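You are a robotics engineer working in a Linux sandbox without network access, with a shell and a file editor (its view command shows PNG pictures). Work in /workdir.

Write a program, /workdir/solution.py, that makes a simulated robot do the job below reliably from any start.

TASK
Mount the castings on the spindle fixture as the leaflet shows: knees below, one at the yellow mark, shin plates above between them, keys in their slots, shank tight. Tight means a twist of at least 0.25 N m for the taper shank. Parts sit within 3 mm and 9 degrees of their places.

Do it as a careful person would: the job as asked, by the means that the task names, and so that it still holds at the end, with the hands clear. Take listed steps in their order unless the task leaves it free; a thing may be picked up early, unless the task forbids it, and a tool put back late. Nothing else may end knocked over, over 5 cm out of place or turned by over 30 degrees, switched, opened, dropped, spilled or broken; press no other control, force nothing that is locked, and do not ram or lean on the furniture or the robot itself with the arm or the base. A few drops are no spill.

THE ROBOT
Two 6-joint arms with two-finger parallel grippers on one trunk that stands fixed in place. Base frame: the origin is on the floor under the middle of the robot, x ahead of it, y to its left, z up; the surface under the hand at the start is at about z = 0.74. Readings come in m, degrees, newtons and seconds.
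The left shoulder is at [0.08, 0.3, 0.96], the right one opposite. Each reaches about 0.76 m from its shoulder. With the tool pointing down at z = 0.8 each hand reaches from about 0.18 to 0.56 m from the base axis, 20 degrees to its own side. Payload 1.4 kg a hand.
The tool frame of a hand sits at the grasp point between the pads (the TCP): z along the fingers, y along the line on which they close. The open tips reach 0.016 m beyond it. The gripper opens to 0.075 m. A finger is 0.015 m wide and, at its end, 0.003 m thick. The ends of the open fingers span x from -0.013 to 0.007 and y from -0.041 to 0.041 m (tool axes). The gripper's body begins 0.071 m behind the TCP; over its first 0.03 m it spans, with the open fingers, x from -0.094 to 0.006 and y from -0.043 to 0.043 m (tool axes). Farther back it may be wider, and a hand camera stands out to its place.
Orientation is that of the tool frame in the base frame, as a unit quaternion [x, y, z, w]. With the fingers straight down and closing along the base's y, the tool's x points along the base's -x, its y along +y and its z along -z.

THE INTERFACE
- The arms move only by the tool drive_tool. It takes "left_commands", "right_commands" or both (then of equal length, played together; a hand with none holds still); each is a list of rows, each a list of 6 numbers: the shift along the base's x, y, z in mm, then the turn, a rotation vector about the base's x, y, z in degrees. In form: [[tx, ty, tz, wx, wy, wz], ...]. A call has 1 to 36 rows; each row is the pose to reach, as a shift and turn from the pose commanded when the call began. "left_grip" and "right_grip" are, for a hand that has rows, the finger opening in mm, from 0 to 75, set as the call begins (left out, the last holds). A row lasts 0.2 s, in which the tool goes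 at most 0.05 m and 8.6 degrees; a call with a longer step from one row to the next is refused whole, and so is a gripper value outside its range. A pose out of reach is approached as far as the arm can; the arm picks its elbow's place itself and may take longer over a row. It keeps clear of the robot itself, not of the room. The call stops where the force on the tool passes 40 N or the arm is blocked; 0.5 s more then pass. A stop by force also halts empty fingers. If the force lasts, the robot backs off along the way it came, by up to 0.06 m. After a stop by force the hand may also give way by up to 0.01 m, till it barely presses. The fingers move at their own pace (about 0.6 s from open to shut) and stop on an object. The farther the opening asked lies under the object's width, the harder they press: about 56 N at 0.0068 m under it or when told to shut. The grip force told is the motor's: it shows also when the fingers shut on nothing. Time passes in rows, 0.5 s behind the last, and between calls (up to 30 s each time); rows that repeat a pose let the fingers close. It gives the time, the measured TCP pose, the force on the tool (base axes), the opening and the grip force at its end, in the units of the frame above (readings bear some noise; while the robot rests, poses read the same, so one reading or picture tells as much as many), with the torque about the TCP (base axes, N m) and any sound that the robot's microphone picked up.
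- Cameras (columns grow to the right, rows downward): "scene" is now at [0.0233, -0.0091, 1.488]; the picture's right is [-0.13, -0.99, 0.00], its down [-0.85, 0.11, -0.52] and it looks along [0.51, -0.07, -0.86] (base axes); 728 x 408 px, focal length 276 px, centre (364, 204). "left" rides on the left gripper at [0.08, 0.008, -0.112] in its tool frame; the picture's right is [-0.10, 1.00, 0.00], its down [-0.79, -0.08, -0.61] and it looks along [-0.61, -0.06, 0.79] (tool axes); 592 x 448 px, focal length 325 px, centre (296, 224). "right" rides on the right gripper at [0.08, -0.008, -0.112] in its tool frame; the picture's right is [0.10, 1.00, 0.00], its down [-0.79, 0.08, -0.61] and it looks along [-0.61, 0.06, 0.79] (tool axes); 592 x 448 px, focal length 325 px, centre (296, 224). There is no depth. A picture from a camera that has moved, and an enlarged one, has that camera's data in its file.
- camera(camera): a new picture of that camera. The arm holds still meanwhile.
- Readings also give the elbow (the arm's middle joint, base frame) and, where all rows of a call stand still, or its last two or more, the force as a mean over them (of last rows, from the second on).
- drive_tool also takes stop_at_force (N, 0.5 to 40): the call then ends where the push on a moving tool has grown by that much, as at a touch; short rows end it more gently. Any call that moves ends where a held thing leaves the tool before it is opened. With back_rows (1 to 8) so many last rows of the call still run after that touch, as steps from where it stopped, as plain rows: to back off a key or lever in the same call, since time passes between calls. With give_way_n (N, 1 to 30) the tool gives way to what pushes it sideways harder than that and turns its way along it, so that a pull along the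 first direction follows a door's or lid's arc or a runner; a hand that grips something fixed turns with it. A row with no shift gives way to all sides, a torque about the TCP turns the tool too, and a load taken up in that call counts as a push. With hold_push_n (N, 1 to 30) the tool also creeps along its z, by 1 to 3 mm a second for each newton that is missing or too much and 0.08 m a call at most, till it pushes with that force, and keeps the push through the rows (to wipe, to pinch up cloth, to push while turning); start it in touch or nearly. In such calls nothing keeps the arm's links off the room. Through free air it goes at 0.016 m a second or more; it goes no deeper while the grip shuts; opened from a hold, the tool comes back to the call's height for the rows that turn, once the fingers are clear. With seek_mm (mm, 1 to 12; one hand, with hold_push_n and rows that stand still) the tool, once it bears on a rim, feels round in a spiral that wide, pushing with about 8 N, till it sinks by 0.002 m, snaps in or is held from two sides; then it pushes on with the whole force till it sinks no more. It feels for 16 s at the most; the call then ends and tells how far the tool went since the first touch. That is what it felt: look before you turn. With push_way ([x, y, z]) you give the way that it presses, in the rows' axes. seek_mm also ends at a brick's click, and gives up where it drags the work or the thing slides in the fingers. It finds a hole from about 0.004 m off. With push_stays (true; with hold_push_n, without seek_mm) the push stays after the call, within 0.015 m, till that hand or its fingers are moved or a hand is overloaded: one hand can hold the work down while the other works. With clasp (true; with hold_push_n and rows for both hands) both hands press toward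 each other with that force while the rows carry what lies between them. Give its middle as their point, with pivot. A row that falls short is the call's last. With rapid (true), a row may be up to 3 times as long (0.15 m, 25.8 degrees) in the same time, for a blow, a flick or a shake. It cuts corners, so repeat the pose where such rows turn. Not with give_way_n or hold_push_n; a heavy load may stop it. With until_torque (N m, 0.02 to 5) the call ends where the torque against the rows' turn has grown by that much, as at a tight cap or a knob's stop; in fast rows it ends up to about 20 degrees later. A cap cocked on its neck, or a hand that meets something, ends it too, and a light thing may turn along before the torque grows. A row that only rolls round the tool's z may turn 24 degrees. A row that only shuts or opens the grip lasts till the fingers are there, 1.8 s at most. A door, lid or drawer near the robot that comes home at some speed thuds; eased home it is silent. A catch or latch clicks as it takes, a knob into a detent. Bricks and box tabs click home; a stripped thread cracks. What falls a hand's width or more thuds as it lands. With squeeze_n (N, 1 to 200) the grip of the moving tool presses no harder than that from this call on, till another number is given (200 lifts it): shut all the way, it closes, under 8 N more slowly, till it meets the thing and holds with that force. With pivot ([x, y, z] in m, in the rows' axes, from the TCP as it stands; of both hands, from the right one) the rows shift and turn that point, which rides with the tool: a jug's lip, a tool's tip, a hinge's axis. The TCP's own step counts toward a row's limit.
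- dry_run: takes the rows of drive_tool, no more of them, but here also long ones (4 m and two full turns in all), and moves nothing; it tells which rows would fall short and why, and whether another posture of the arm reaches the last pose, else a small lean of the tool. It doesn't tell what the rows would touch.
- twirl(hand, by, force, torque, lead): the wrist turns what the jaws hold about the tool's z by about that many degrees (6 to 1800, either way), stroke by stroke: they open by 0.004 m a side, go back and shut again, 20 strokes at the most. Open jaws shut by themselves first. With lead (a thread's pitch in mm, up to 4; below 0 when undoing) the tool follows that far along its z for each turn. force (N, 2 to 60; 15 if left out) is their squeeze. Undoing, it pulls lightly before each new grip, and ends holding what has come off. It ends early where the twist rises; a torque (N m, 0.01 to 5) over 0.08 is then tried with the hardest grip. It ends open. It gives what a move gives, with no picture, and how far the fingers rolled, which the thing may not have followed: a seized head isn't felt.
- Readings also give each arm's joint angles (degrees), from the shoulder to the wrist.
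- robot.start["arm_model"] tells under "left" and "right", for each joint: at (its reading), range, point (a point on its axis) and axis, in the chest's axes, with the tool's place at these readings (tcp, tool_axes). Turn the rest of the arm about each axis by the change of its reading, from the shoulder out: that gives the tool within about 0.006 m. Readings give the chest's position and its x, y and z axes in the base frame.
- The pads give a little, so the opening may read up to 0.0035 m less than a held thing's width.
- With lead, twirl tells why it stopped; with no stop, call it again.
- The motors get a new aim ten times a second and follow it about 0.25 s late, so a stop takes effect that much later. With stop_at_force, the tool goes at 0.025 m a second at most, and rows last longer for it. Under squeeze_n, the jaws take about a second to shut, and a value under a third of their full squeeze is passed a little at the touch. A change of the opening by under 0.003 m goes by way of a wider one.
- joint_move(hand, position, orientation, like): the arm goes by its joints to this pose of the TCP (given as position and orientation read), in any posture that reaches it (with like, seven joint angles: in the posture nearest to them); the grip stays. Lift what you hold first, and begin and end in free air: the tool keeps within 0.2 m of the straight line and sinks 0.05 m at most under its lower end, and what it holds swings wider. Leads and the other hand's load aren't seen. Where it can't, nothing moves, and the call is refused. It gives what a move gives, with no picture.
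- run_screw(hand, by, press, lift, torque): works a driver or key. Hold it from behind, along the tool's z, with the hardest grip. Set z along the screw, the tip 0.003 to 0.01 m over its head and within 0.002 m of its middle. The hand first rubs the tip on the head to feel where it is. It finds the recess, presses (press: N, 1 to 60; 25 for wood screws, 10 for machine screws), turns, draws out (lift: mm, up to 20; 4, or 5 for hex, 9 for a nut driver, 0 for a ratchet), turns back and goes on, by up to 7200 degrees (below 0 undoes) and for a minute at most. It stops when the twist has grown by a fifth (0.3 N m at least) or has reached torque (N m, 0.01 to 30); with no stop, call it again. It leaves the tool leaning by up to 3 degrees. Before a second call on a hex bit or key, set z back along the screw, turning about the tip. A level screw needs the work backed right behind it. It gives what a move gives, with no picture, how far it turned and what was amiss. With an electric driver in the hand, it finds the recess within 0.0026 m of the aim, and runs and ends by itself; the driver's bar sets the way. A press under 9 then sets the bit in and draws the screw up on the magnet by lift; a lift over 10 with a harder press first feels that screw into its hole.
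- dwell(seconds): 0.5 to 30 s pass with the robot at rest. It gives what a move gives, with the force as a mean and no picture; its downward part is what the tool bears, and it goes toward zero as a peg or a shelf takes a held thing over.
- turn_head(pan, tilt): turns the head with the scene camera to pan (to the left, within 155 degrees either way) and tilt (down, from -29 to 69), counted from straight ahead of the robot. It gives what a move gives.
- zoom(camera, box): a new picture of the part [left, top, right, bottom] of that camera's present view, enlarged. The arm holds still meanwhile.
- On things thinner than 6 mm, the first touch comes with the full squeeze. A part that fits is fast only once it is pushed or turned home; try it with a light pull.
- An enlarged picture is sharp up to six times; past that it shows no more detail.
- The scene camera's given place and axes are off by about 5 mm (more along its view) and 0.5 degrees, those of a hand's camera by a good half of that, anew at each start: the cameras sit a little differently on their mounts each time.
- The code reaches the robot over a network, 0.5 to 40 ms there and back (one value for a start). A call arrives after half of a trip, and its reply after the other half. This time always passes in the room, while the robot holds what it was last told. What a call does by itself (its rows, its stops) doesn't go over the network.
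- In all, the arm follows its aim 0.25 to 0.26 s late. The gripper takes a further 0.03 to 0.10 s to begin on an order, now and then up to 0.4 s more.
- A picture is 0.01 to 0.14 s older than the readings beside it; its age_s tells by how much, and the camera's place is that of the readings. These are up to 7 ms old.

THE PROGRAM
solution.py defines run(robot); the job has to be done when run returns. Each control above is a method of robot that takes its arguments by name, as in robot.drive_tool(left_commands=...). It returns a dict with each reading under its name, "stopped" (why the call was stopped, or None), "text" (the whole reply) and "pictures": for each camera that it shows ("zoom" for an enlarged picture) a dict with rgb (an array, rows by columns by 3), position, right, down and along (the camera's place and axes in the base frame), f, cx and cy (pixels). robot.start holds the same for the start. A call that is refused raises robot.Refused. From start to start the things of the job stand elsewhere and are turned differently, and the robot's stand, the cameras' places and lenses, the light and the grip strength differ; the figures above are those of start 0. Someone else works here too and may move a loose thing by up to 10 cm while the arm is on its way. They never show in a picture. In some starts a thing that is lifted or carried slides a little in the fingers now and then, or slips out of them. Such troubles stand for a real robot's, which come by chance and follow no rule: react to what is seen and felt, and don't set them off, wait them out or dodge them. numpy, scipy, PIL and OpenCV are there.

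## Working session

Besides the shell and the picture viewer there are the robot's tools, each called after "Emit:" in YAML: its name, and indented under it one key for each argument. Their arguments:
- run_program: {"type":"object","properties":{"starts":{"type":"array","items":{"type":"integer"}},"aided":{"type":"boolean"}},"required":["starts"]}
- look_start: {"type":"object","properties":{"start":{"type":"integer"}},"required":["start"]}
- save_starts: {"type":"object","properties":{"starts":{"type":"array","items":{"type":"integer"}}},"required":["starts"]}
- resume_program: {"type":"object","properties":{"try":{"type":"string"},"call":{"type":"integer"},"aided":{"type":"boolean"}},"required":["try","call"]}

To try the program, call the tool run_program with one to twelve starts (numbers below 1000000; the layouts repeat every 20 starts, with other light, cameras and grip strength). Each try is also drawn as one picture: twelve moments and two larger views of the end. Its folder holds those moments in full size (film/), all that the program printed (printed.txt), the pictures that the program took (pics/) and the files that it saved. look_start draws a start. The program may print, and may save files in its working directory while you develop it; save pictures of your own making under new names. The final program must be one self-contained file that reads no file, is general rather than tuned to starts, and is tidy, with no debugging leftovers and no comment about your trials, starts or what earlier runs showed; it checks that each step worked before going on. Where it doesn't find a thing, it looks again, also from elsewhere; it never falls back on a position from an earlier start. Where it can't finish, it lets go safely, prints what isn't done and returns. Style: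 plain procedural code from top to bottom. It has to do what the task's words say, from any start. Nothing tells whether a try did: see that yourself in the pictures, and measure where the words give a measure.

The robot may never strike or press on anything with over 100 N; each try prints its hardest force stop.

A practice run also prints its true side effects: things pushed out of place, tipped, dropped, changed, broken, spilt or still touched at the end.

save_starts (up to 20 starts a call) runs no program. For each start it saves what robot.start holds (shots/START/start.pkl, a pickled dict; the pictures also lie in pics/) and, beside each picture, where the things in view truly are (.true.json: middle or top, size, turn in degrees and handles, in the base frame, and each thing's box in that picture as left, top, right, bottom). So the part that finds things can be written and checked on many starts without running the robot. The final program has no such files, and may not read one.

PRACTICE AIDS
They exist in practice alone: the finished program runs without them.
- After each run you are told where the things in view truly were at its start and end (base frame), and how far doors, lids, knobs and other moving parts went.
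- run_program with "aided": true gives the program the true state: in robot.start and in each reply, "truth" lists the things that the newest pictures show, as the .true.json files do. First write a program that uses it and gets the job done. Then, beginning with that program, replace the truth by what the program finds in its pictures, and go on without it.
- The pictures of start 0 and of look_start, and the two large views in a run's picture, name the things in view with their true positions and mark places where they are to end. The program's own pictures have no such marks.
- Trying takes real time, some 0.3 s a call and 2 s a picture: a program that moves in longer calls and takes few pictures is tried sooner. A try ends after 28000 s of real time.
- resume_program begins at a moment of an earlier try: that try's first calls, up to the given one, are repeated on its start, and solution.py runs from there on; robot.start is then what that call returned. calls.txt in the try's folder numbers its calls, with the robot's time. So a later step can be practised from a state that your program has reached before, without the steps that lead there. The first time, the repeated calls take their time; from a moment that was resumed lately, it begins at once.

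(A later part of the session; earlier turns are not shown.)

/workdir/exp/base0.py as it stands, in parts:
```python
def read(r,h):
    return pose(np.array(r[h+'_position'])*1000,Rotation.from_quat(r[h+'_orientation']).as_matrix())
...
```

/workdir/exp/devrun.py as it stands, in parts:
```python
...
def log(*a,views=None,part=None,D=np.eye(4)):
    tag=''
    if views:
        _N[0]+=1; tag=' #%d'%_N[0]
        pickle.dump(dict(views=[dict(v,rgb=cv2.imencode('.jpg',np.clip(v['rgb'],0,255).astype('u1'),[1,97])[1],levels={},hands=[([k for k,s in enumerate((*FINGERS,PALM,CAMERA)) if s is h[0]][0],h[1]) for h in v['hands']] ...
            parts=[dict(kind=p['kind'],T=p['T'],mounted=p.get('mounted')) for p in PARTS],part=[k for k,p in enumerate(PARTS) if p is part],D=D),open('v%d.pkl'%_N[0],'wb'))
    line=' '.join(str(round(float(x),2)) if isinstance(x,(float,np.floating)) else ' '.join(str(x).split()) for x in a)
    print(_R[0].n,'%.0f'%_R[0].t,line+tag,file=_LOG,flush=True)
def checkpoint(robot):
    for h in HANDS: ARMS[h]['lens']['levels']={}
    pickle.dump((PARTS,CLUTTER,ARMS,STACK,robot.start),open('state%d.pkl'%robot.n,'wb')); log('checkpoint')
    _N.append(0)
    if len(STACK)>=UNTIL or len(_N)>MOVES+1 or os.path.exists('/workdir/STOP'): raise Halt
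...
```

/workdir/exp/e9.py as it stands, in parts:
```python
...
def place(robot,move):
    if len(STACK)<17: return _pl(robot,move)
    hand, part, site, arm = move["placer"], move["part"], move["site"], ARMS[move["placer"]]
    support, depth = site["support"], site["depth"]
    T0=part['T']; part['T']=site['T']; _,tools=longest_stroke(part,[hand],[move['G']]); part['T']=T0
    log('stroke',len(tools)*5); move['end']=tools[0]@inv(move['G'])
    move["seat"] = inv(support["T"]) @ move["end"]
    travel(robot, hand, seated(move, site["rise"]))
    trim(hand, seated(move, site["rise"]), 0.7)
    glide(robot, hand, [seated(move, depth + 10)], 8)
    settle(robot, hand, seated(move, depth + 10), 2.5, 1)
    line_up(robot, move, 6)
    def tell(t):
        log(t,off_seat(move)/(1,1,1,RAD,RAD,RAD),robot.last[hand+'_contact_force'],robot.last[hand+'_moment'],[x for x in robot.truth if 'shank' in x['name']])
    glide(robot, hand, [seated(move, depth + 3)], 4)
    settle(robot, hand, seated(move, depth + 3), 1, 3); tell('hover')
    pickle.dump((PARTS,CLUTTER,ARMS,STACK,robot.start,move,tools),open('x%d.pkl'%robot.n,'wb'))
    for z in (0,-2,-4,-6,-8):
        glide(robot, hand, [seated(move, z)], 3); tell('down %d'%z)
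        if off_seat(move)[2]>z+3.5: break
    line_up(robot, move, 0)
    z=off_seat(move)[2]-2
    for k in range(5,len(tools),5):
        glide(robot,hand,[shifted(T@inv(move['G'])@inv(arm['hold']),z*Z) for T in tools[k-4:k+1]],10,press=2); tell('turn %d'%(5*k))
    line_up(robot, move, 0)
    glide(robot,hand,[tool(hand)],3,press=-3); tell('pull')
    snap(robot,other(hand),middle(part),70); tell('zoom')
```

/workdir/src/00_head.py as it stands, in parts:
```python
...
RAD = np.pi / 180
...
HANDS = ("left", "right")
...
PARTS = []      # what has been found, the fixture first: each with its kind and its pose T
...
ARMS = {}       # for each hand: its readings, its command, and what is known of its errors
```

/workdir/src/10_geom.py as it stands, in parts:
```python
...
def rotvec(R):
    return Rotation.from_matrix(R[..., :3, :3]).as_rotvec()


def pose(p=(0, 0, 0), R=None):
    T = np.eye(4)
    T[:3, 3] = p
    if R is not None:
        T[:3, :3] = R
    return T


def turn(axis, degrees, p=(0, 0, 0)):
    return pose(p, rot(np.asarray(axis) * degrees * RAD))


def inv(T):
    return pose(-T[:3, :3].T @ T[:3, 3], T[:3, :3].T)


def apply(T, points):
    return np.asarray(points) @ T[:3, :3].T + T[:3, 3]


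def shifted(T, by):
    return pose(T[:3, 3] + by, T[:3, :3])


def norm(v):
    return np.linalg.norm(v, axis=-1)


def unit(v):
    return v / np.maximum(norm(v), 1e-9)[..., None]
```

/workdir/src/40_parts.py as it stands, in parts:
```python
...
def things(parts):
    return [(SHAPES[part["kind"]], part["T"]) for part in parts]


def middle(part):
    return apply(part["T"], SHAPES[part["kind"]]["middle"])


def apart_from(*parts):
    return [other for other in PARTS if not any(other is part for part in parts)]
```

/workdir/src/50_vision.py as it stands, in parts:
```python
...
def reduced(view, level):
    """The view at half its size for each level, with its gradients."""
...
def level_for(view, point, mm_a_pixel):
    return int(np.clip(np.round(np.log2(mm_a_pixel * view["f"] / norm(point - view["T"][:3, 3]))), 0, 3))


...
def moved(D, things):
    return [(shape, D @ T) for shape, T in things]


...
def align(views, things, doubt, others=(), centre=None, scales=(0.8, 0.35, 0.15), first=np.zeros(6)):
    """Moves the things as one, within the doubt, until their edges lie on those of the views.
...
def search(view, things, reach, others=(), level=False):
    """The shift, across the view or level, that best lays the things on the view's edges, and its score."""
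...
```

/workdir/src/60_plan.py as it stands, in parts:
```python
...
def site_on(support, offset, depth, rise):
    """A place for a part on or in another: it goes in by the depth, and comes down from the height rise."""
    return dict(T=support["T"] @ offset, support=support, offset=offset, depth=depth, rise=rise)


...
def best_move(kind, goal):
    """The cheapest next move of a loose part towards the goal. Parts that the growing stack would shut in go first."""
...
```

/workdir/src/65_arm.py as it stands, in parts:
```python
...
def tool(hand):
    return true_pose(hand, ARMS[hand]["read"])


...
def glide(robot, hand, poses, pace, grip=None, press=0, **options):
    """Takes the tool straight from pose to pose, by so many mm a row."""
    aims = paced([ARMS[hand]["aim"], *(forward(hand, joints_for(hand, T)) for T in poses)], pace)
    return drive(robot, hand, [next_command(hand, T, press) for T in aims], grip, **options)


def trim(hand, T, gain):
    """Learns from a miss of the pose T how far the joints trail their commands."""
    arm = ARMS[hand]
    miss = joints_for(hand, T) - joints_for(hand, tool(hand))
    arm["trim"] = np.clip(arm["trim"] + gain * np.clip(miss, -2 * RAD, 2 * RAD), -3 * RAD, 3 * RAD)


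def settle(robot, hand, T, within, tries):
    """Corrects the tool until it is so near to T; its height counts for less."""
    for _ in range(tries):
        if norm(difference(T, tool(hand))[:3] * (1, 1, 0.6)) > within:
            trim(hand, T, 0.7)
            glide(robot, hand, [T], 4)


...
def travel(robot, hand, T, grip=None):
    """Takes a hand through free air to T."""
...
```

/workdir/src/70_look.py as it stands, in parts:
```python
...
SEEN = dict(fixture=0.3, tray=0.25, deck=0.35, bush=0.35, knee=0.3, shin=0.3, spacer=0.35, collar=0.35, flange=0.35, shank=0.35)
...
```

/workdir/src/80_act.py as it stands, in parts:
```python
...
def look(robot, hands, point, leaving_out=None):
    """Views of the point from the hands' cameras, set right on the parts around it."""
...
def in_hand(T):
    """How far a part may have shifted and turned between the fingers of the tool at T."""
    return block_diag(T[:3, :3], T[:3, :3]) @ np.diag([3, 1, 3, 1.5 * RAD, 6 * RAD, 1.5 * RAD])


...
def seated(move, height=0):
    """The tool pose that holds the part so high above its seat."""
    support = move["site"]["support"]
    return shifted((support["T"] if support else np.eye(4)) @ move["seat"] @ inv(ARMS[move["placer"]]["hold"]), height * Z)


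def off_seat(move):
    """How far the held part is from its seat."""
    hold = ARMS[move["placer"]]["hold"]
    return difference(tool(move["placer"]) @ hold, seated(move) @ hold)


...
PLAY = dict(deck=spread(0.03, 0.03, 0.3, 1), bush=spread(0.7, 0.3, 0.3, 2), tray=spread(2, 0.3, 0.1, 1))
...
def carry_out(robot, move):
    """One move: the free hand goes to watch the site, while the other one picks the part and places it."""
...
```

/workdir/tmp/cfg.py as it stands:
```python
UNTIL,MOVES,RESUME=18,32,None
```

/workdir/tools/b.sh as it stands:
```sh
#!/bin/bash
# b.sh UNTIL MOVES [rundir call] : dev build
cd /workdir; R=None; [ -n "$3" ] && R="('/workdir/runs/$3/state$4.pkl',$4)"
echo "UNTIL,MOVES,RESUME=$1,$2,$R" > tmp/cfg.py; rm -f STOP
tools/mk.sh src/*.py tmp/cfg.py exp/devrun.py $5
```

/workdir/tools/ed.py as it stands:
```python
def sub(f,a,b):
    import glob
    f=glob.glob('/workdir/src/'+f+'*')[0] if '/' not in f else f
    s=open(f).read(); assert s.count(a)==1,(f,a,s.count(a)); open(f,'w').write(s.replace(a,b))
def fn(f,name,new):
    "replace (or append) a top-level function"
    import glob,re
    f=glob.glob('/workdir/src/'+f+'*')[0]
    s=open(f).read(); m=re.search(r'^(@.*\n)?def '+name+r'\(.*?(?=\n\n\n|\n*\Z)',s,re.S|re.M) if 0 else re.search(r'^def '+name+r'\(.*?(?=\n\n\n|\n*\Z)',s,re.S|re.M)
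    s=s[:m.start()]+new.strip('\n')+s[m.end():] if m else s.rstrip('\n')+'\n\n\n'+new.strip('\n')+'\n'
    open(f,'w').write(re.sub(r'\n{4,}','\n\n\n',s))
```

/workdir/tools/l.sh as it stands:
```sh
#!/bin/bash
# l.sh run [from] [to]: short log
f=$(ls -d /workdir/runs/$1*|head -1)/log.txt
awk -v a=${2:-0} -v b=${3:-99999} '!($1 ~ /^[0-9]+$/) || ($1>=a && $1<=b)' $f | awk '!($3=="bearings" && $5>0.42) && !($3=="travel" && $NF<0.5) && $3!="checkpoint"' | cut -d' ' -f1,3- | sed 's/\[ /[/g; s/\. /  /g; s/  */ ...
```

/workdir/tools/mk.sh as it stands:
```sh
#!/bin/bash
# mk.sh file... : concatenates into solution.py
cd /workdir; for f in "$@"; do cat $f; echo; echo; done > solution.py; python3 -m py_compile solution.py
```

Emit:
run_program:
  starts: [4,6,1]
  aided: true

```text
start 4: the program ran to its end; ended at 905 s after 602 calls; force stops 0; side effects: none; picture: runs/017_start4/film.png
truly, at the start (base frame, m): star deck middle [0.561, -0.109, 0.752], turned 113.0 degrees; socket bush middle [0.338, 0.226, 0.757], turned 147.0 degrees; small knee casting middle [0.578, 0.501, 0.781], turned -103.0 degrees; socket bush middle [0.44, 0.251, 0.757], turned 64.0 degrees; socket bush middle [0.382, 0.057, 0.757], turned -53.0 degrees; small knee casting middle [0.566, 0.331, 0.781], turned -87.0 degrees; star deck middle [0.6, -0.381, 0.752], turned 38.0 degrees; socket bush middle [0.334, 0.357, 0.757], turned -37.0 degrees; small shin plate middle [0.498, 0.507, 0.77], turned -103.0 degrees; socket bush middle [0.315, 0.161, 0.757], turned -54.0 degrees; small shin plate middle [0.492, 0.422, 0.77], turned -95.0 degrees; socket bush middle [0.541, 0.249, 0.757], turned 48.0 degrees; small shin plate middle [0.486, 0.337, 0.77], turned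 -87.0 degrees; spacer tube middle [0.62, 0.184, 0.772], turned -144.0 degrees; collar middle [0.384, -0.208, 0.751], turned 81.0 degrees; rack flange middle [0.366, -0.318, 0.745], turned -103.0 degrees
truly, at the end (base frame, m): star deck middle [0.505, 0.111, 0.782], turned 150.0 degrees; socket bush middle [0.43, 0.1, 0.791], turned 90.0 degrees; small knee casting middle [0.429, 0.1, 0.819], turned -90.0 degrees; socket bush middle [0.532, 0.041, 0.791], turned 30.0 degrees; small knee casting middle [0.534, 0.16, 0.819], turned 150.0 degrees; small knee casting middle [0.533, 0.04, 0.819], turned 30.0 degrees; star deck middle [0.511, 0.101, 0.872], turned 92.0 degrees; socket bush middle [0.462, 0.158, 0.881], turned -147.0 degrees; small shin plate middle [0.568, 0.102, 0.898], turned 93.0 degrees; socket bush middle [0.466, 0.04, 0.881], turned -28.0 degrees; small shin plate middle [0.466, 0.038, 0.898], turned -27.0 degrees; socket bush middle [0.566, 0.103, 0.881], turned 92.0 degrees; small shin plate middle [0.461, 0.158, 0.898], turned -147.0 degrees; spacer tube middle [0.498, 0.1, 0.827], turned -142.0 degrees; collar middle [0.498, 0.101, 0.896], turned 110.0 degrees; rack flange middle [0.505, 0.103, 0.932], turned -66.0 degrees
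Not mounted: flange, shank
stack 16

start 6: the program ran to its end; ended at 419 s after 262 calls; force stops 0; side effects: none; picture: runs/017_start6/film.png
truly, at the start (base frame, m): star deck middle [0.603, -0.284, 0.752], turned -119.0 degrees; socket bush middle [0.373, 0.331, 0.757], turned -179.0 degrees; small knee casting middle [0.577, 0.357, 0.781], turned -92.0 degrees; socket bush middle [0.569, 0.049, 0.757], turned -103.0 degrees; small knee casting middle [0.588, 0.273, 0.781], turned -84.0 degrees; socket bush middle [0.368, 0.179, 0.757], turned -107.0 degrees; small knee casting middle [0.598, 0.188, 0.781], turned -76.0 degrees; star deck middle [0.502, -0.536, 0.752], turned 33.0 degrees; socket bush middle [0.419, 0.282, 0.757], turned 130.0 degrees; small shin plate middle [0.498, 0.348, 0.77], turned -92.0 degrees; socket bush middle [0.3, 0.089, 0.757], turned 159.0 degrees; small shin plate middle [0.508, 0.263, 0.77], turned -84.0 degrees; socket bush middle [0.311, 0.037, 0.757], turned 177.0 degrees; small shin plate middle [0.518, 0.178, 0.77], turned -76.0 degrees; spacer tube middle [0.464, -0.305, 0.772], turned -174.0 degrees; collar middle [0.356, -0.422, 0.751], turned -173.0 degrees
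truly, at the end (base frame, m): star deck middle [0.603, -0.284, 0.752], turned -119.0 degrees; socket bush middle [0.534, 0.008, 0.791], turned 149.0 degrees; small knee casting middle [0.533, -0.111, 0.819], turned 29.0 degrees; socket bush middle [0.532, -0.11, 0.79], turned -151.0 degrees; small knee casting middle [0.535, 0.009, 0.819], turned 149.0 degrees; socket bush middle [0.368, 0.179, 0.757], turned -107.0 degrees; small knee casting middle [0.598, 0.188, 0.781], turned -76.0 degrees; star deck middle [0.504, -0.062, 0.783], turned 29.0 degrees; socket bush middle [0.419, 0.282, 0.757], turned 130.0 degrees; small shin plate middle [0.498, 0.348, 0.77], turned -92.0 degrees; socket bush middle [0.43, -0.048, 0.792], turned 89.0 degrees; small shin plate middle [0.508, 0.263, 0.77], turned -84.0 degrees; socket bush middle [0.311, 0.037, 0.757], turned 177.0 degrees; small shin plate middle [0.518, 0.178, 0.77], turned -76.0 degrees; spacer tube middle [0.464, -0.305, 0.772], turned -174.0 degrees; collar middle [0.356, -0.422, 0.751], turned -173.0 degrees
Not mounted: knee, spacer, deck, bush, bush, bush, shin, shin, shin, collar, flange, shank
stack 6

start 1: the program ran to its end; ended at 766 s after 509 calls; force stops 0; side effects: fx shank is still touched; picture: runs/017_start1/film.png
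truly, at the start (base frame, m): star deck middle [0.482, -0.109, 0.752], turned -100.0 degrees; socket bush middle [0.369, 0.384, 0.757], turned 72.0 degrees; small knee casting middle [0.616, 0.451, 0.781], turned -96.0 degrees; socket bush middle [0.347, 0.116, 0.757], turned 82.0 degrees; small knee casting middle [0.632, 0.352, 0.781], turned -95.0 degrees; socket bush middle [0.377, 0.017, 0.757], turned -122.0 degrees; small knee casting middle [0.624, 0.28, 0.781], turned -80.0 degrees; star deck middle [0.626, -0.354, 0.752], turned -22.0 degrees; socket bush middle [0.42, 0.375, 0.757], turned 64.0 degrees; small shin plate middle [0.536, 0.447, 0.77], turned -96.0 degrees; socket bush middle [0.401, 0.465, 0.757], turned 98.0 degrees; small shin plate middle [0.54, 0.362, 0.77], turned -88.0 degrees; socket bush middle [0.301, 0.203, 0.757], turned 49.0 degrees; small shin plate middle [0.543, 0.277, 0.77], turned -80.0 degrees; spacer tube middle [0.643, 0.094, 0.772], turned -169.0 degrees; collar middle [0.366, -0.298, 0.751], turned -24.0 degrees
truly, at the end (base frame, m): star deck middle [0.485, 0.05, 0.782], turned -92.0 degrees; socket bush middle [0.43, 0.052, 0.791], turned -92.0 degrees; small knee casting middle [0.429, 0.052, 0.819], turned -92.0 degrees; socket bush middle [0.465, -0.01, 0.881], turned 151.0 degrees; small knee casting middle [0.532, -0.011, 0.819], turned 29.0 degrees; small knee casting middle [0.535, 0.109, 0.819], turned 148.0 degrees; star deck middle [0.511, 0.05, 0.872], turned 91.0 degrees; socket bush middle [0.534, 0.108, 0.791], turned -32.0 degrees; small shin plate middle [0.568, 0.052, 0.898], turned 91.0 degrees; socket bush middle [0.566, 0.051, 0.881], turned 91.0 degrees; small shin plate middle [0.463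, 0.109, 0.898], turned -149.0 degrees; socket bush middle [0.463, 0.108, 0.881], turned 31.0 degrees; small shin plate middle [0.465, -0.011, 0.898], turned -29.0 degrees; spacer tube middle [0.499, 0.049, 0.827], turned -141.0 degrees; collar middle [0.498, 0.051, 0.896], turned 23.0 degrees; rack flange middle [0.498, 0.051, 0.912], turned 150.0 degrees
stack 17
```

```bash
cd /workdir; cat > tools/s.sh <<'EOF'
#!/bin/bash
# s.sh run: only the remarkable lines
f=$(ls -d /workdir/runs/$1*|head -1)/log.txt
awk '$3=="MOVE"{printf "\n%s M%s %s %s %s %s;",$1,$4,$5,substr($6,1,1),$7,$8; next}
$3=="PLACED"{printf " P"; next} $3=="eased"{printf " e"; next} $3=="down"{printf "d"; next} $3=="settled"{printf " "; next}
($3=="bearings" && $5<0.36)||($3=="travel" && $NF>0.6)||($3=="measure" && $5<0.42){printf " [%s %s %s %s %s]",$1,$3,$4,$5,$NF; next}
$3=="!!"||$3=="survey"||$3=="END"||$3=="NOTE"||!($1 ~ /^[0-9]+$/){printf " {%s}",substr($0,1,130)}' $f | grep -vE "; +d{1,3}( e)? P$"; echo
EOF
chmod +x tools/s.sh; for s in 4 6 1; do tools/s.sh 017_start$s; done; tools/l.sh 017_start1 484
```

```text
 {9 8 survey [] #1}
23 M0 deck l goal 1.67; d e e e P
181 M7 spacer l goal 0.79; d e e e e e e e e e d e e e d e e e e e e e e e e e d P
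412 M12 shin l goal 0.11; [423 bearings left 0.35 4.52] d e e e e d P
533 M16 flange r goal 0.37; d e e e [558 measure flange 0.18 #77] dddddd [569 measure flange 0.24 #78] dddddd [581 measure flange 0.2 #79] dddddd [594 measure flange 0.21 #80] {602 905 survey [('flange', 1)] #81} {602 905 END 16 real 1495.87 cpu 67.89}

 {9 9 survey [('knee', 1)] #1}
53 M1 bush l stop 3.45; P
91 M2 bush l goal 0.25; dddd P
240 M5 knee l goal 1.0; d P {262 419 END 6 real 558.13 cpu 60.25}

 {9 9 survey [] #1}
23 M0 deck l goal 2.51; [26 bearings left 0.34 12.72] [26 measure deck 0.12 #2] {34 73 survey [] #3}
34 M0 deck r goal 2.41; d e e e P
477 Mleft 0.0 ( np.int64(20)) ;ddddd {509 766 END 17 real 1182.97 cpu 77.19}

484 width 38.6 41.4 [0.4 0.6 0.3]
485 lifted shank [-1.2 6.1 -5.6] [-0.1 -0.4 -0.2 0.4 0.4 0.3]
485 stroke 125
490 measure shank 0.73 [0.3 -0.1 -2.4] [0.3 -0.9 -0 ] #84
490 off [0.4 0.5 8.5 0.4 -0.7 0.3] [0 0.4 -1.8 0.9 0.2 0.2]
494 hover [-0.1 0.7 -1.3 0.5 0.5 -0.3] [-4.1, 3.7, -4.8] [-0.08, -0.01, 0.03] []
495 down 0 [0.3 0.8 -3.6 0.3 0.2 0.2] [12.8, -9.4, 1.3] [-0.03, 0.08, -0.08] []
496 down -2 [-0.1 0.3 -7 0.3 0.4 0.2] [-11.6, 8.8, -9.4] [-0.58, -0.58, -0.12] []
497 down -4 [-0.1 -0.7 -6.1 0.3 0.3 0.1] [12.1, -7.7, 1.8] [-0.04, 0.11, -0.04] []
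498 down -6 [-0.1 -0.8 -6.5 0.1 0 0 ] [6.4, -3.8, 1.5] [-0.06, 0.11, 0.0] []
499 down -8 [0 -0.7 -6.8 0.1 0 -0 ] [3.7, -2.6, 0.5] [-0.08, 0.07, -0.01] []
501 measure shank 0.75 [-0.4 -0.2 -0 ] [-0 -0.9 -0.2] #85
501 off [0.4 -0.6 -6.9 0.3 -0.8 -0.2] [0.1 -0.1 -0.7 0.1 0.5 0.1]
502 turn 25 [-0.2 -0.3 -7.6 0.1 -0.2 -24.7] [3.9, -3.2, 2.4] [-0.22, -0.03, 0.09] []
503 turn 50 [-0.3 -0.5 -7.4 -0 -0 -49.4] [3.7, -2.7, 2.9] [-0.27, 0.03, 0.03] []
504 turn 75 [-0.8 -1.3 -7.5 -0.2 0.2 -74.7] [2.0, -1.2, 0.5] [-0.22, -0.1, 0.05] []
505 turn 100 [-1.2 -1.1 -8 -0.5 0.1 -100 ] [-10.8, 4.6, -2.8] [-0.15, 0.08, 0.17] []
507 measure shank 0.73 [0 0.2 -0.1] [0.2 -0.4 0.6] #86
507 off [-0 -0.6 -7.6 0.2 -0.2 -99.1] [0.1 -0.1 -0.7 0.1 0.5 0.1]
508 pull [0.7 -0.5 -5.4 0.2 -0.4 -98.8] [12.1, -6.6, 1.6] [0.29, 0.24, -0.09] []
509 zoom [0.7 -0.5 -5.4 0.2 -0.4 -98.8] [12.1, -6.6, 1.6] [0.29, 0.24, -0.09] []
509 END 17 real 1182.97 cpu 77.19
```

```bash
cd /workdir && tools/l.sh 017_start4 186 212; echo; tools/l.sh 017_start4 420 436; echo; tools/l.sh 017_start4 536 560; timeout 60 python3 tools/v.py 017_start4 76,77 2 360
```

```text
186 width 25.7 28 [-0.3 -1.6 0.8]
187 lifted spacer [-3.4 -0.9 -5 ] [0.2 -0.3 0.1 -0.5 0.2 0.1]
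192 measure spacer 0.59 [-1.7 0.6 3.8] [0 -0.6 0.2] #30
192 off [-1.2 2.7 149.4 -0 -0.2 0.5] [-0.2 -0.4 -0.7 -0.7 -0.2 -0.1]
195 settled [-0.4 -0.9 141.9 0.3 0.1 0.1]
196 down 0 [0.2 -1.8 136.4 0.3 -0.3 0.1]
197 slide 106.4 [1.1 -1.5 109.4 0.3 -0.2 0.1]
198 slide 79.36 [8.5 -4.3 105 -1.1 -3.3 0.3]
199 eased [5.6 -2.4 106 -0.1 -1.2 0.1]
200 slide 76.03 [6.2 -2.6 88.5 -0.3 -2 -0.3]
201 eased [4.9 -2 88.7 0.2 -1.1 -0.2]
202 slide 58.72 [5.1 -3 79.9 -0.6 -2.1 -0.2]
203 eased [3.4 -1 80.6 0.1 -0.7 0.2]
204 slide 50.59 [3.5 -2 70.7 -0.4 -1.9 -0.3]
205 eased [2 -0.7 71 0.3 -0.4 -0.3]
206 slide 41.02 [2.2 -1.2 55.4 -0.2 -1.6 -0.3]
207 eased [1 0.2 54.3 0.5 -0.2 0.1]
208 slide 24.29 [0.9 -0.7 31.8 0.2 -0.6 -0.2]
209 eased [0.4 0.5 28.4 0.5 0.1 0.3]
210 slide -1.56 [1.6 0.2 4.1 0.1 -0.7 0.1]
211 eased [0.8 0.8 4.5 0.5 -0.2 0.1]
212 slide -2.0 [1 -0.1 4.5 0.4 -0.4 -0.1]

423 bearings left 0.35 [-1 1 -1.6] [-0.3 -0 0.4] reach 4.52
423 measure bush 0.53 [0 2.8 -0 ] [0.1 0 2.3] #55
423 measure shin 0.54 [-1 0.9 0.2] [3.5 -0.9 -0.2] #56
423 off [0 -1.6 37.2 3.6 -0.9 -3 ] [0.1 -0.3 -0.1 0 0.2 0.1]
426 settled [-0.7 1.3 22.1 0.1 0.3 -0.2]
427 down 0 [-0.1 -0.2 14.8 -0.2 -0.1 -0.2]
428 slide -2.0 [0.7 -1.1 2.5 -0.1 -0.2 -0.4]
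429 eased [0.9 0.2 2.8 -0.1 -0.5 -0.1]
430 slide -2.0 [1.4 0.2 2.7 -0.1 -0.7 -0.1]
431 eased [0.2 -0.5 2.5 -0 -0.2 -0.2]
432 slide -2.0 [0.5 -2.2 1.7 -0.1 -0.6 -0.3]
433 eased [0.1 -0.2 1.6 0.2 -0.3 -0.1]
434 slide -2.0 [0.9 -0.6 2.6 -0.1 -0.5 -0.2]
435 eased [-0.5 0.5 2.1 0.1 0.1 -0.2]
436 slide 16.14 [-0.1 0.8 18.1 -0 -0.1 -0.3]

536 measure flange 0.7 [-0.2 0.4 0.3] [0.1 -0.7 -1.2] #75
537 pick off [-0.4 -0.8 -2.4]
540 width 53.3 54 [0.5 -0 1.1]
541 lifted flange [-0.3 0.7 -1.2] [0.1 0.1 -0.3 -0.1 -0.1 0.2]
546 measure flange 0.68 [0.1 0.6 -1 ] [-0.8 0.8 0.3] #76
546 off [2 2.3 37.9 -0.2 0.8 0.2] [0 -0.5 -0.6 -1.1 -0 -0 ]
547 settled [-0.7 -0 31.6 -0.2 -0.1 -0.1]
548 down 0 [0.4 0.7 23.9 -0 -0.5 -0.2]
549 slide -2.0 [1.4 3.1 19.4 1.2 -1.6 -0 ]
550 eased [1.5 3.4 21.8 0.5 -1 -0.1]
551 slide -2.0 [1.6 3.3 19.2 1 -1.4 -0 ]
552 eased [1.4 3.1 21.3 0.9 -1 0 ]
553 slide -2.0 [1.8 3.5 19.3 1.3 -1.4 -0.1]
554 eased [1.5 3.4 20.5 0.7 -0.5 0 ]
555 slide 29.2 [0.4 1.8 31.8 0.4 -0.3 -0.1]
558 measure flange 0.18 [-5.9 -0.2 9.5] [0.2 -4.7 0.8] #77
558 off [1 1.7 39 0.4 0 -0.2] [0 -0.5 -0.6 -1.1 -0 -0 ]
560 settled [0.5 0.5 30.5 0.1 -0.5 0.1]
```

View /workdir/tmp/a.png

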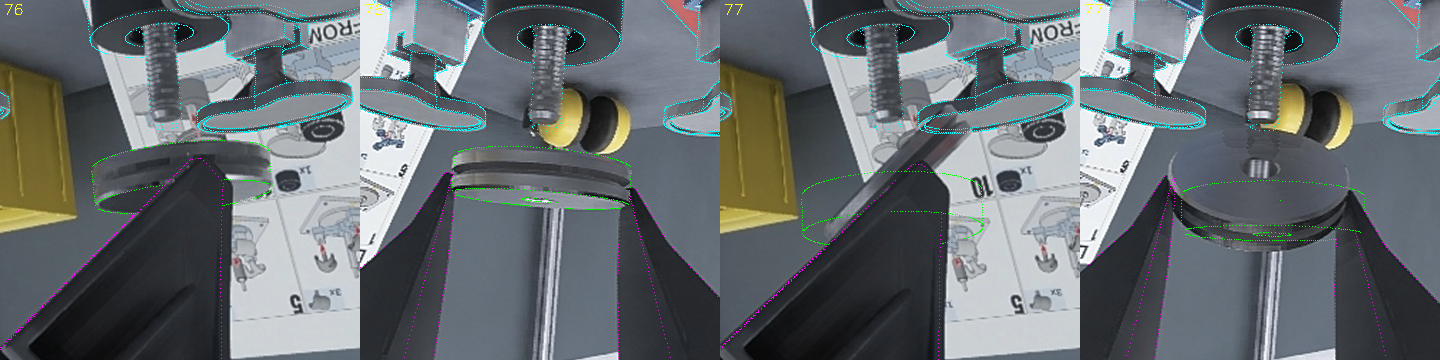

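```bash
cd /workdir && python3 - <<'EOF'
exec(open('/workdir/tools/ed.py').read())
fn('70','measure','''
def measure(views, part, doubt, reach=0, centre=None, guesses=()):
    """Corrects a part's pose from the views; False if they don't show it there.

    If it fits poorly, the guesses at how it may have moved are tried too."""
    others, least, fits = things(apart_from(part)), SEEN[part["kind"]], []
    for guess in (np.eye(4), *guesses):
        shapes = moved(guess, things([part]))
        shifts = [search(reduced(view, level_for(view, middle(part), 0.8)), shapes, reach, others + view["hands"])[0] for view in views if reach]
        for D in [np.eye(4)] + [D for D in shifts if norm(D[:3, 3]) > 2]:
            E, share, _ = align(views, moved(D, shapes), doubt, others, centre, (1.2, 0.6, 0.3, 0.3))
            fits.append((share, E @ D @ guess))
        share, D = max(fits, key=lambda fit: fit[0])
        if share > least + 0.17:
            break
    log("measure", part["kind"], share, apply(D, middle(part)) - middle(part), rotvec(D) / RAD, views=views, part=part, D=D)
    if share > least:
        part["T"] = D @ part["T"]
    return share > least
''')
fn('80','line_up','''
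def line_up(robot, move):
    """Measures how the part sits in the fingers, and where its site is."""
    hand, part, support = move["placer"], move["part"], move["site"]["support"]
    views = look(robot, HANDS if support else [hand], part["T"][:3, 3], part)
    if support and support is not PARTS[0]:
        measure(views, support, PLAY[support["kind"]], centre=support["T"][:3, 3])
    T = tool(hand) @ pose(8 * Z)
    swings = [T @ turn(Y, a) @ inv(T) for a in (12, -12, 24, -24, 36, -36, 50, -50)]
    seen = measure(views, part, in_hand(T), 6, T[:3, 3], swings)
    ARMS[hand]["hold"] = inv(tool(hand)) @ part["T"]
    log("off", off_seat(move) / (1, 1, 1, RAD, RAD, RAD), ARMS[hand]["trim"] / RAD)
    return seen
''')
sub('80','line_up(robot, move, 6)','line_up(robot, move)')
EOF
cat > exp/e10.py <<'EOF'
def mount_next(robot):
    checkpoint(robot)
    site=site_on(PARTS[0],pose(165*Z),27.2,47); move=best_move('flange',site); log('MOVE',move['hand'],move['cost'],np.arccos(-move['G'][2,2])/RAD)
    carry_out(robot,move); raise Halt
def place(robot,move):
    hand, part, site, arm = move["placer"], move["part"], move["site"], ARMS[move["placer"]]
    support, depth = site["support"], site["depth"]
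    move["seat"] = inv(support["T"]) @ move["end"]
    travel(robot, hand, seated(move, site["rise"]))
    trim(hand, seated(move, site["rise"]), 0.7)
    def tell(t): log(t,off_seat(move)/(1,1,1,RAD,RAD,RAD),robot.last[hand+'_contact_force'])
    glide(robot, hand, [seated(move, depth + 10)], 8)
    line_up(robot, move)
    for dx in (0,0.8,-0.8,1.5,-1.5,2.2,-2.2,3):
        out=unit(tool(hand)[:3,2]*(1,1,0))*dx; log('OFFSET',dx,out)
        glide(robot, hand, [shifted(seated(move, depth + 5),out)], 4)
        settle(robot, hand, shifted(seated(move, depth + 3),out), .8, 3); tell('hover')
        glide(robot, hand, [shifted(seated(move, depth - 6),out)], 2.5); tell('down')
        line_up(robot, move)
EOF
tools/b.sh 18 3 "" "" exp/e10.py
```

```text
(no output)
```

Emit:
run_program:
  starts: [4]
  aided: true

```text
start 4: the program ran to its end; ended at 117 s after 89 calls; force stops 0; side effects: fx flange is still touched; picture: runs/018_start4/film.png
truly, at the start (base frame, m): star deck middle [0.561, -0.109, 0.752], turned 113.0 degrees; socket bush middle [0.338, 0.226, 0.757], turned 147.0 degrees; small knee casting middle [0.578, 0.501, 0.781], turned -103.0 degrees; socket bush middle [0.44, 0.251, 0.757], turned 64.0 degrees; socket bush middle [0.382, 0.057, 0.757], turned -53.0 degrees; small knee casting middle [0.566, 0.331, 0.781], turned -87.0 degrees; star deck middle [0.6, -0.381, 0.752], turned 38.0 degrees; socket bush middle [0.334, 0.357, 0.757], turned -37.0 degrees; small shin plate middle [0.498, 0.507, 0.77], turned -103.0 degrees; socket bush middle [0.315, 0.161, 0.757], turned -54.0 degrees; small shin plate middle [0.492, 0.422, 0.77], turned -95.0 degrees; socket bush middle [0.541, 0.249, 0.757], turned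 48.0 degrees; small shin plate middle [0.486, 0.337, 0.77], turned -87.0 degrees; spacer tube middle [0.62, 0.184, 0.772], turned -144.0 degrees; collar middle [0.384, -0.208, 0.751], turned 81.0 degrees; rack flange middle [0.366, -0.318, 0.745], turned -103.0 degrees
truly, at the end (base frame, m): star deck middle [0.561, -0.109, 0.752], turned 113.0 degrees; socket bush middle [0.338, 0.226, 0.757], turned 147.0 degrees; small knee casting middle [0.578, 0.501, 0.781], turned -103.0 degrees; socket bush middle [0.44, 0.251, 0.757], turned 64.0 degrees; small knee casting middle [0.572, 0.416, 0.781], turned -95.0 degrees; socket bush middle [0.382, 0.057, 0.757], turned -53.0 degrees; small knee casting middle [0.566, 0.331, 0.781], turned -87.0 degrees; socket bush middle [0.334, 0.357, 0.757], turned -37.0 degrees; small shin plate middle [0.498, 0.507, 0.77], turned -103.0 degrees; socket bush middle [0.315, 0.161, 0.757], turned -54.0 degrees; small shin plate middle [0.492, 0.422, 0.77], turned -95.0 degrees; socket bush middle [0.541, 0.249, 0.757], turned 48.0 degrees; small shin plate middle [0.486, 0.337, 0.77], turned -87.0 degrees; spacer tube middle [0.62, 0.184, 0.772], turned -144.0 degrees; collar middle [0.384, -0.208, 0.751], turned 81.0 degrees; rack flange middle [0.498, 0.107, 0.938], turned -65.0 degrees
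stack 0
```

```bash
cd /workdir && tools/l.sh 018 23 | cut -c1-100
```

```text
23 MOVE right 0.36 130.0
23 watch left 3.27 8.99
26 measure flange 0.7 [-1.2 -0.1 1 ] [0.4 -0.4 -1.5] #2
27 pick off [-1.6 1 -0.5]
30 width 53.3 54 [1.3 -0.2 0.9]
31 lifted flange [-4.2 1.2 -2.8] [-0.1 -0.3 -0.1 0.4 -0 -0.1]
35 measure flange 0.67 [-1.2 -1.4 -0.2] [-0.7 1.2 0.2] #3
35 off [-1.9 1.7 34.9 -0.9 1.3 0.3] [-0.1 -0.2 -0.9 -0.3 -0.3 -0.1]
35 OFFSET 0 [0 0 -0.]
39 hover [0.8 1 30.8 0.1 -0.1 -0 ] [1.9, 1.5, -0.5]
40 down [-0.3 1.7 25.4 0.2 -0.1 0.3] [0.0, -0.4, 2.7]
42 measure flange 0.69 [-0.2 -0.7 0.1] [0.1 0.3 -1.8] #4
42 off [1.1 0.3 25.8 0.2 0.1 -1.7] [0.1 -0.2 -0.8 -0.8 -0.2 -0.1]
42 OFFSET 0.8 [0.6 0.6 -0 ]
46 hover [1.8 -0.7 31.5 -0 0 -0.2] [1.3, 2.5, -0.8]
47 down [4.8 1.7 26.7 0.8 -1.1 -0.3] [-0.7, 0.4, 1.2]
49 measure flange 0.7 [0.1 0.4 0 ] [0 0 0.1] #5
49 off [6.3 0.9 26.9 0.7 -1.3 -0.5] [-0.1 -0.3 -0.6 -0.9 0 0.2]
49 OFFSET -0.8 [-0.6 -0.6 0 ]
53 hover [-0.8 0.9 30.4 0.2 -0.1 0.3] [0.9, 0.5, -1.8]
54 down [0.9 4 26.9 1 -0.9 0.5] [-0.6, -0.6, 0.7]
56 measure flange 0.68 [0.2 0 0 ] [-0.1 0 -1.2] #6
56 off [0.6 4.4 26.8 0.9 -1 -0.8] [0 -0.5 -0.2 -1.3 -0.1 -0 ]
56 OFFSET 1.5 [1 1.1 -0 ]
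60 hover [2 0 29.7 -0.1 0 -0.3] [-4.7, -4.6, -4.1]
61 down [3.9 2.1 26.9 0.8 -0.8 -0.3] [0.9, 1.2, 0.0]
63 measure flange 0.67 [0 -0.1 0.1] [-0.2 0.3 -0.3] #7
63 off [4.4 2 26.8 0.6 -0.6 -0.8] [-0 -0.7 -0.6 -0.9 0 0.2]
63 OFFSET -1.5 [-1 -1.1 0 ]
65 hover [-0.7 -1.2 30.5 0.4 -0.3 -0.1] [-0.9, -0.1, -0.5]
66 down [0.6 0.3 26.8 0.7 -0.8 0.2] [1.1, 0.9, 0.0]
68 measure flange 0.68 [-0.5 0.4 0 ] [0.1 0.1 -1.5] #8
68 off [0.6 0.2 26.3 0.7 -0.7 -1.4] [0.1 -0.5 -0.3 -1.5 0.1 0.1]
68 OFFSET 2.2 [1.5 1.6 -0 ]
72 hover [1.7 0.5 29 0.1 0.2 -0.3] [2.3, 0.8, -1.3]
73 down [4.4 3.7 26.7 1.1 -0.9 -0.4] [0.8, -0.1, 0.1]
75 measure flange 0.71 [0.3 -0.7 0 ] [-0.2 -0.2 -0.4] #9
75 off [5.7 2.7 26.9 0.9 -1 -0.9] [0.2 -0.8 -0.3 -1.3 0.2 0.4]
75 OFFSET -2.2 [-1.5 -1.6 0 ]
79 hover [0.4 -2.8 30.9 0.1 -0 0.1] [-1.2, -1.3, -2.3]
80 down [2 -0.8 25.6 0.7 -0.4 0.2] [0.2, 1.0, 3.5]
82 measure flange 0.71 [0.2 0.6 -0 ] [0 -0 -1.5] #10
82 off [1.3 -0.2 26.1 0.9 -0.2 -0.9] [-0.3 -0.7 -0.6 -1.3 -0 0.2]
82 OFFSET 3 [1.9 2.3 -0 ]
86 hover [0 4.6 37.4 0.5 -0.8 0.1] [2.1, 1.3, -1.1]
87 down [0.1 6.1 27.1 0.7 -0.8 0.4] [-1.8, -0.3, 0.9]
89 measure flange 0.7 [0.2 0.5 -0.1] [-0.1 0.1 -0.8] #11
89 off [-0.2 6.2 26.9 0.6 -0.6 0 ] [0.2 -1 -0.2 -1.3 0.1 0.2]
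89 END 0 real 183.02 cpu 16.39
```

```bash
cd /workdir && wc -l src/* && ls tools exp tmp | head -120
```

```text
   20 src/00_head.py
   40 src/10_geom.py
   53 src/20_kin.py
   51 src/30_mesh.py
  102 src/40_parts.py
   55 src/45_hand.py
  179 src/50_vision.py
  144 src/55_find.py
  160 src/60_plan.py
  197 src/65_arm.py
  189 src/70_look.py
  173 src/80_act.py
   13 src/85_screw.py
   64 src/90_main.py
 1440 total
exp:
base0.py
devrun.py
e1.py
e10.py
e2.py
e3.py
e4.py
e5.py
e6.py
e7.py
e8.py
e9.py
rec.py

tmp:
a.png
b.png
c.png
cal.pkl
cast.py
cfg.py
d.png
fallen.py
grip.py
grip2.py
lay0.pkl
lay1.pkl
lay10.pkl
lay11.pkl
lay13.pkl
lay15.pkl
lay16.pkl
lay17.pkl
lay2.pkl
lay3.pkl
lay4.pkl
lay5.pkl
lay6.pkl
lay7.pkl
lay8.pkl
lay9.pkl
o0.png
o1.png
plan.py
surv.py
t.py
t2.py

tools:
b.sh
cmds.py
crops.py
dev.py
ed.py
l.sh
lay.py
mk.sh
mont.py
pfit.py
s.sh
t_kin.py
v.py
```

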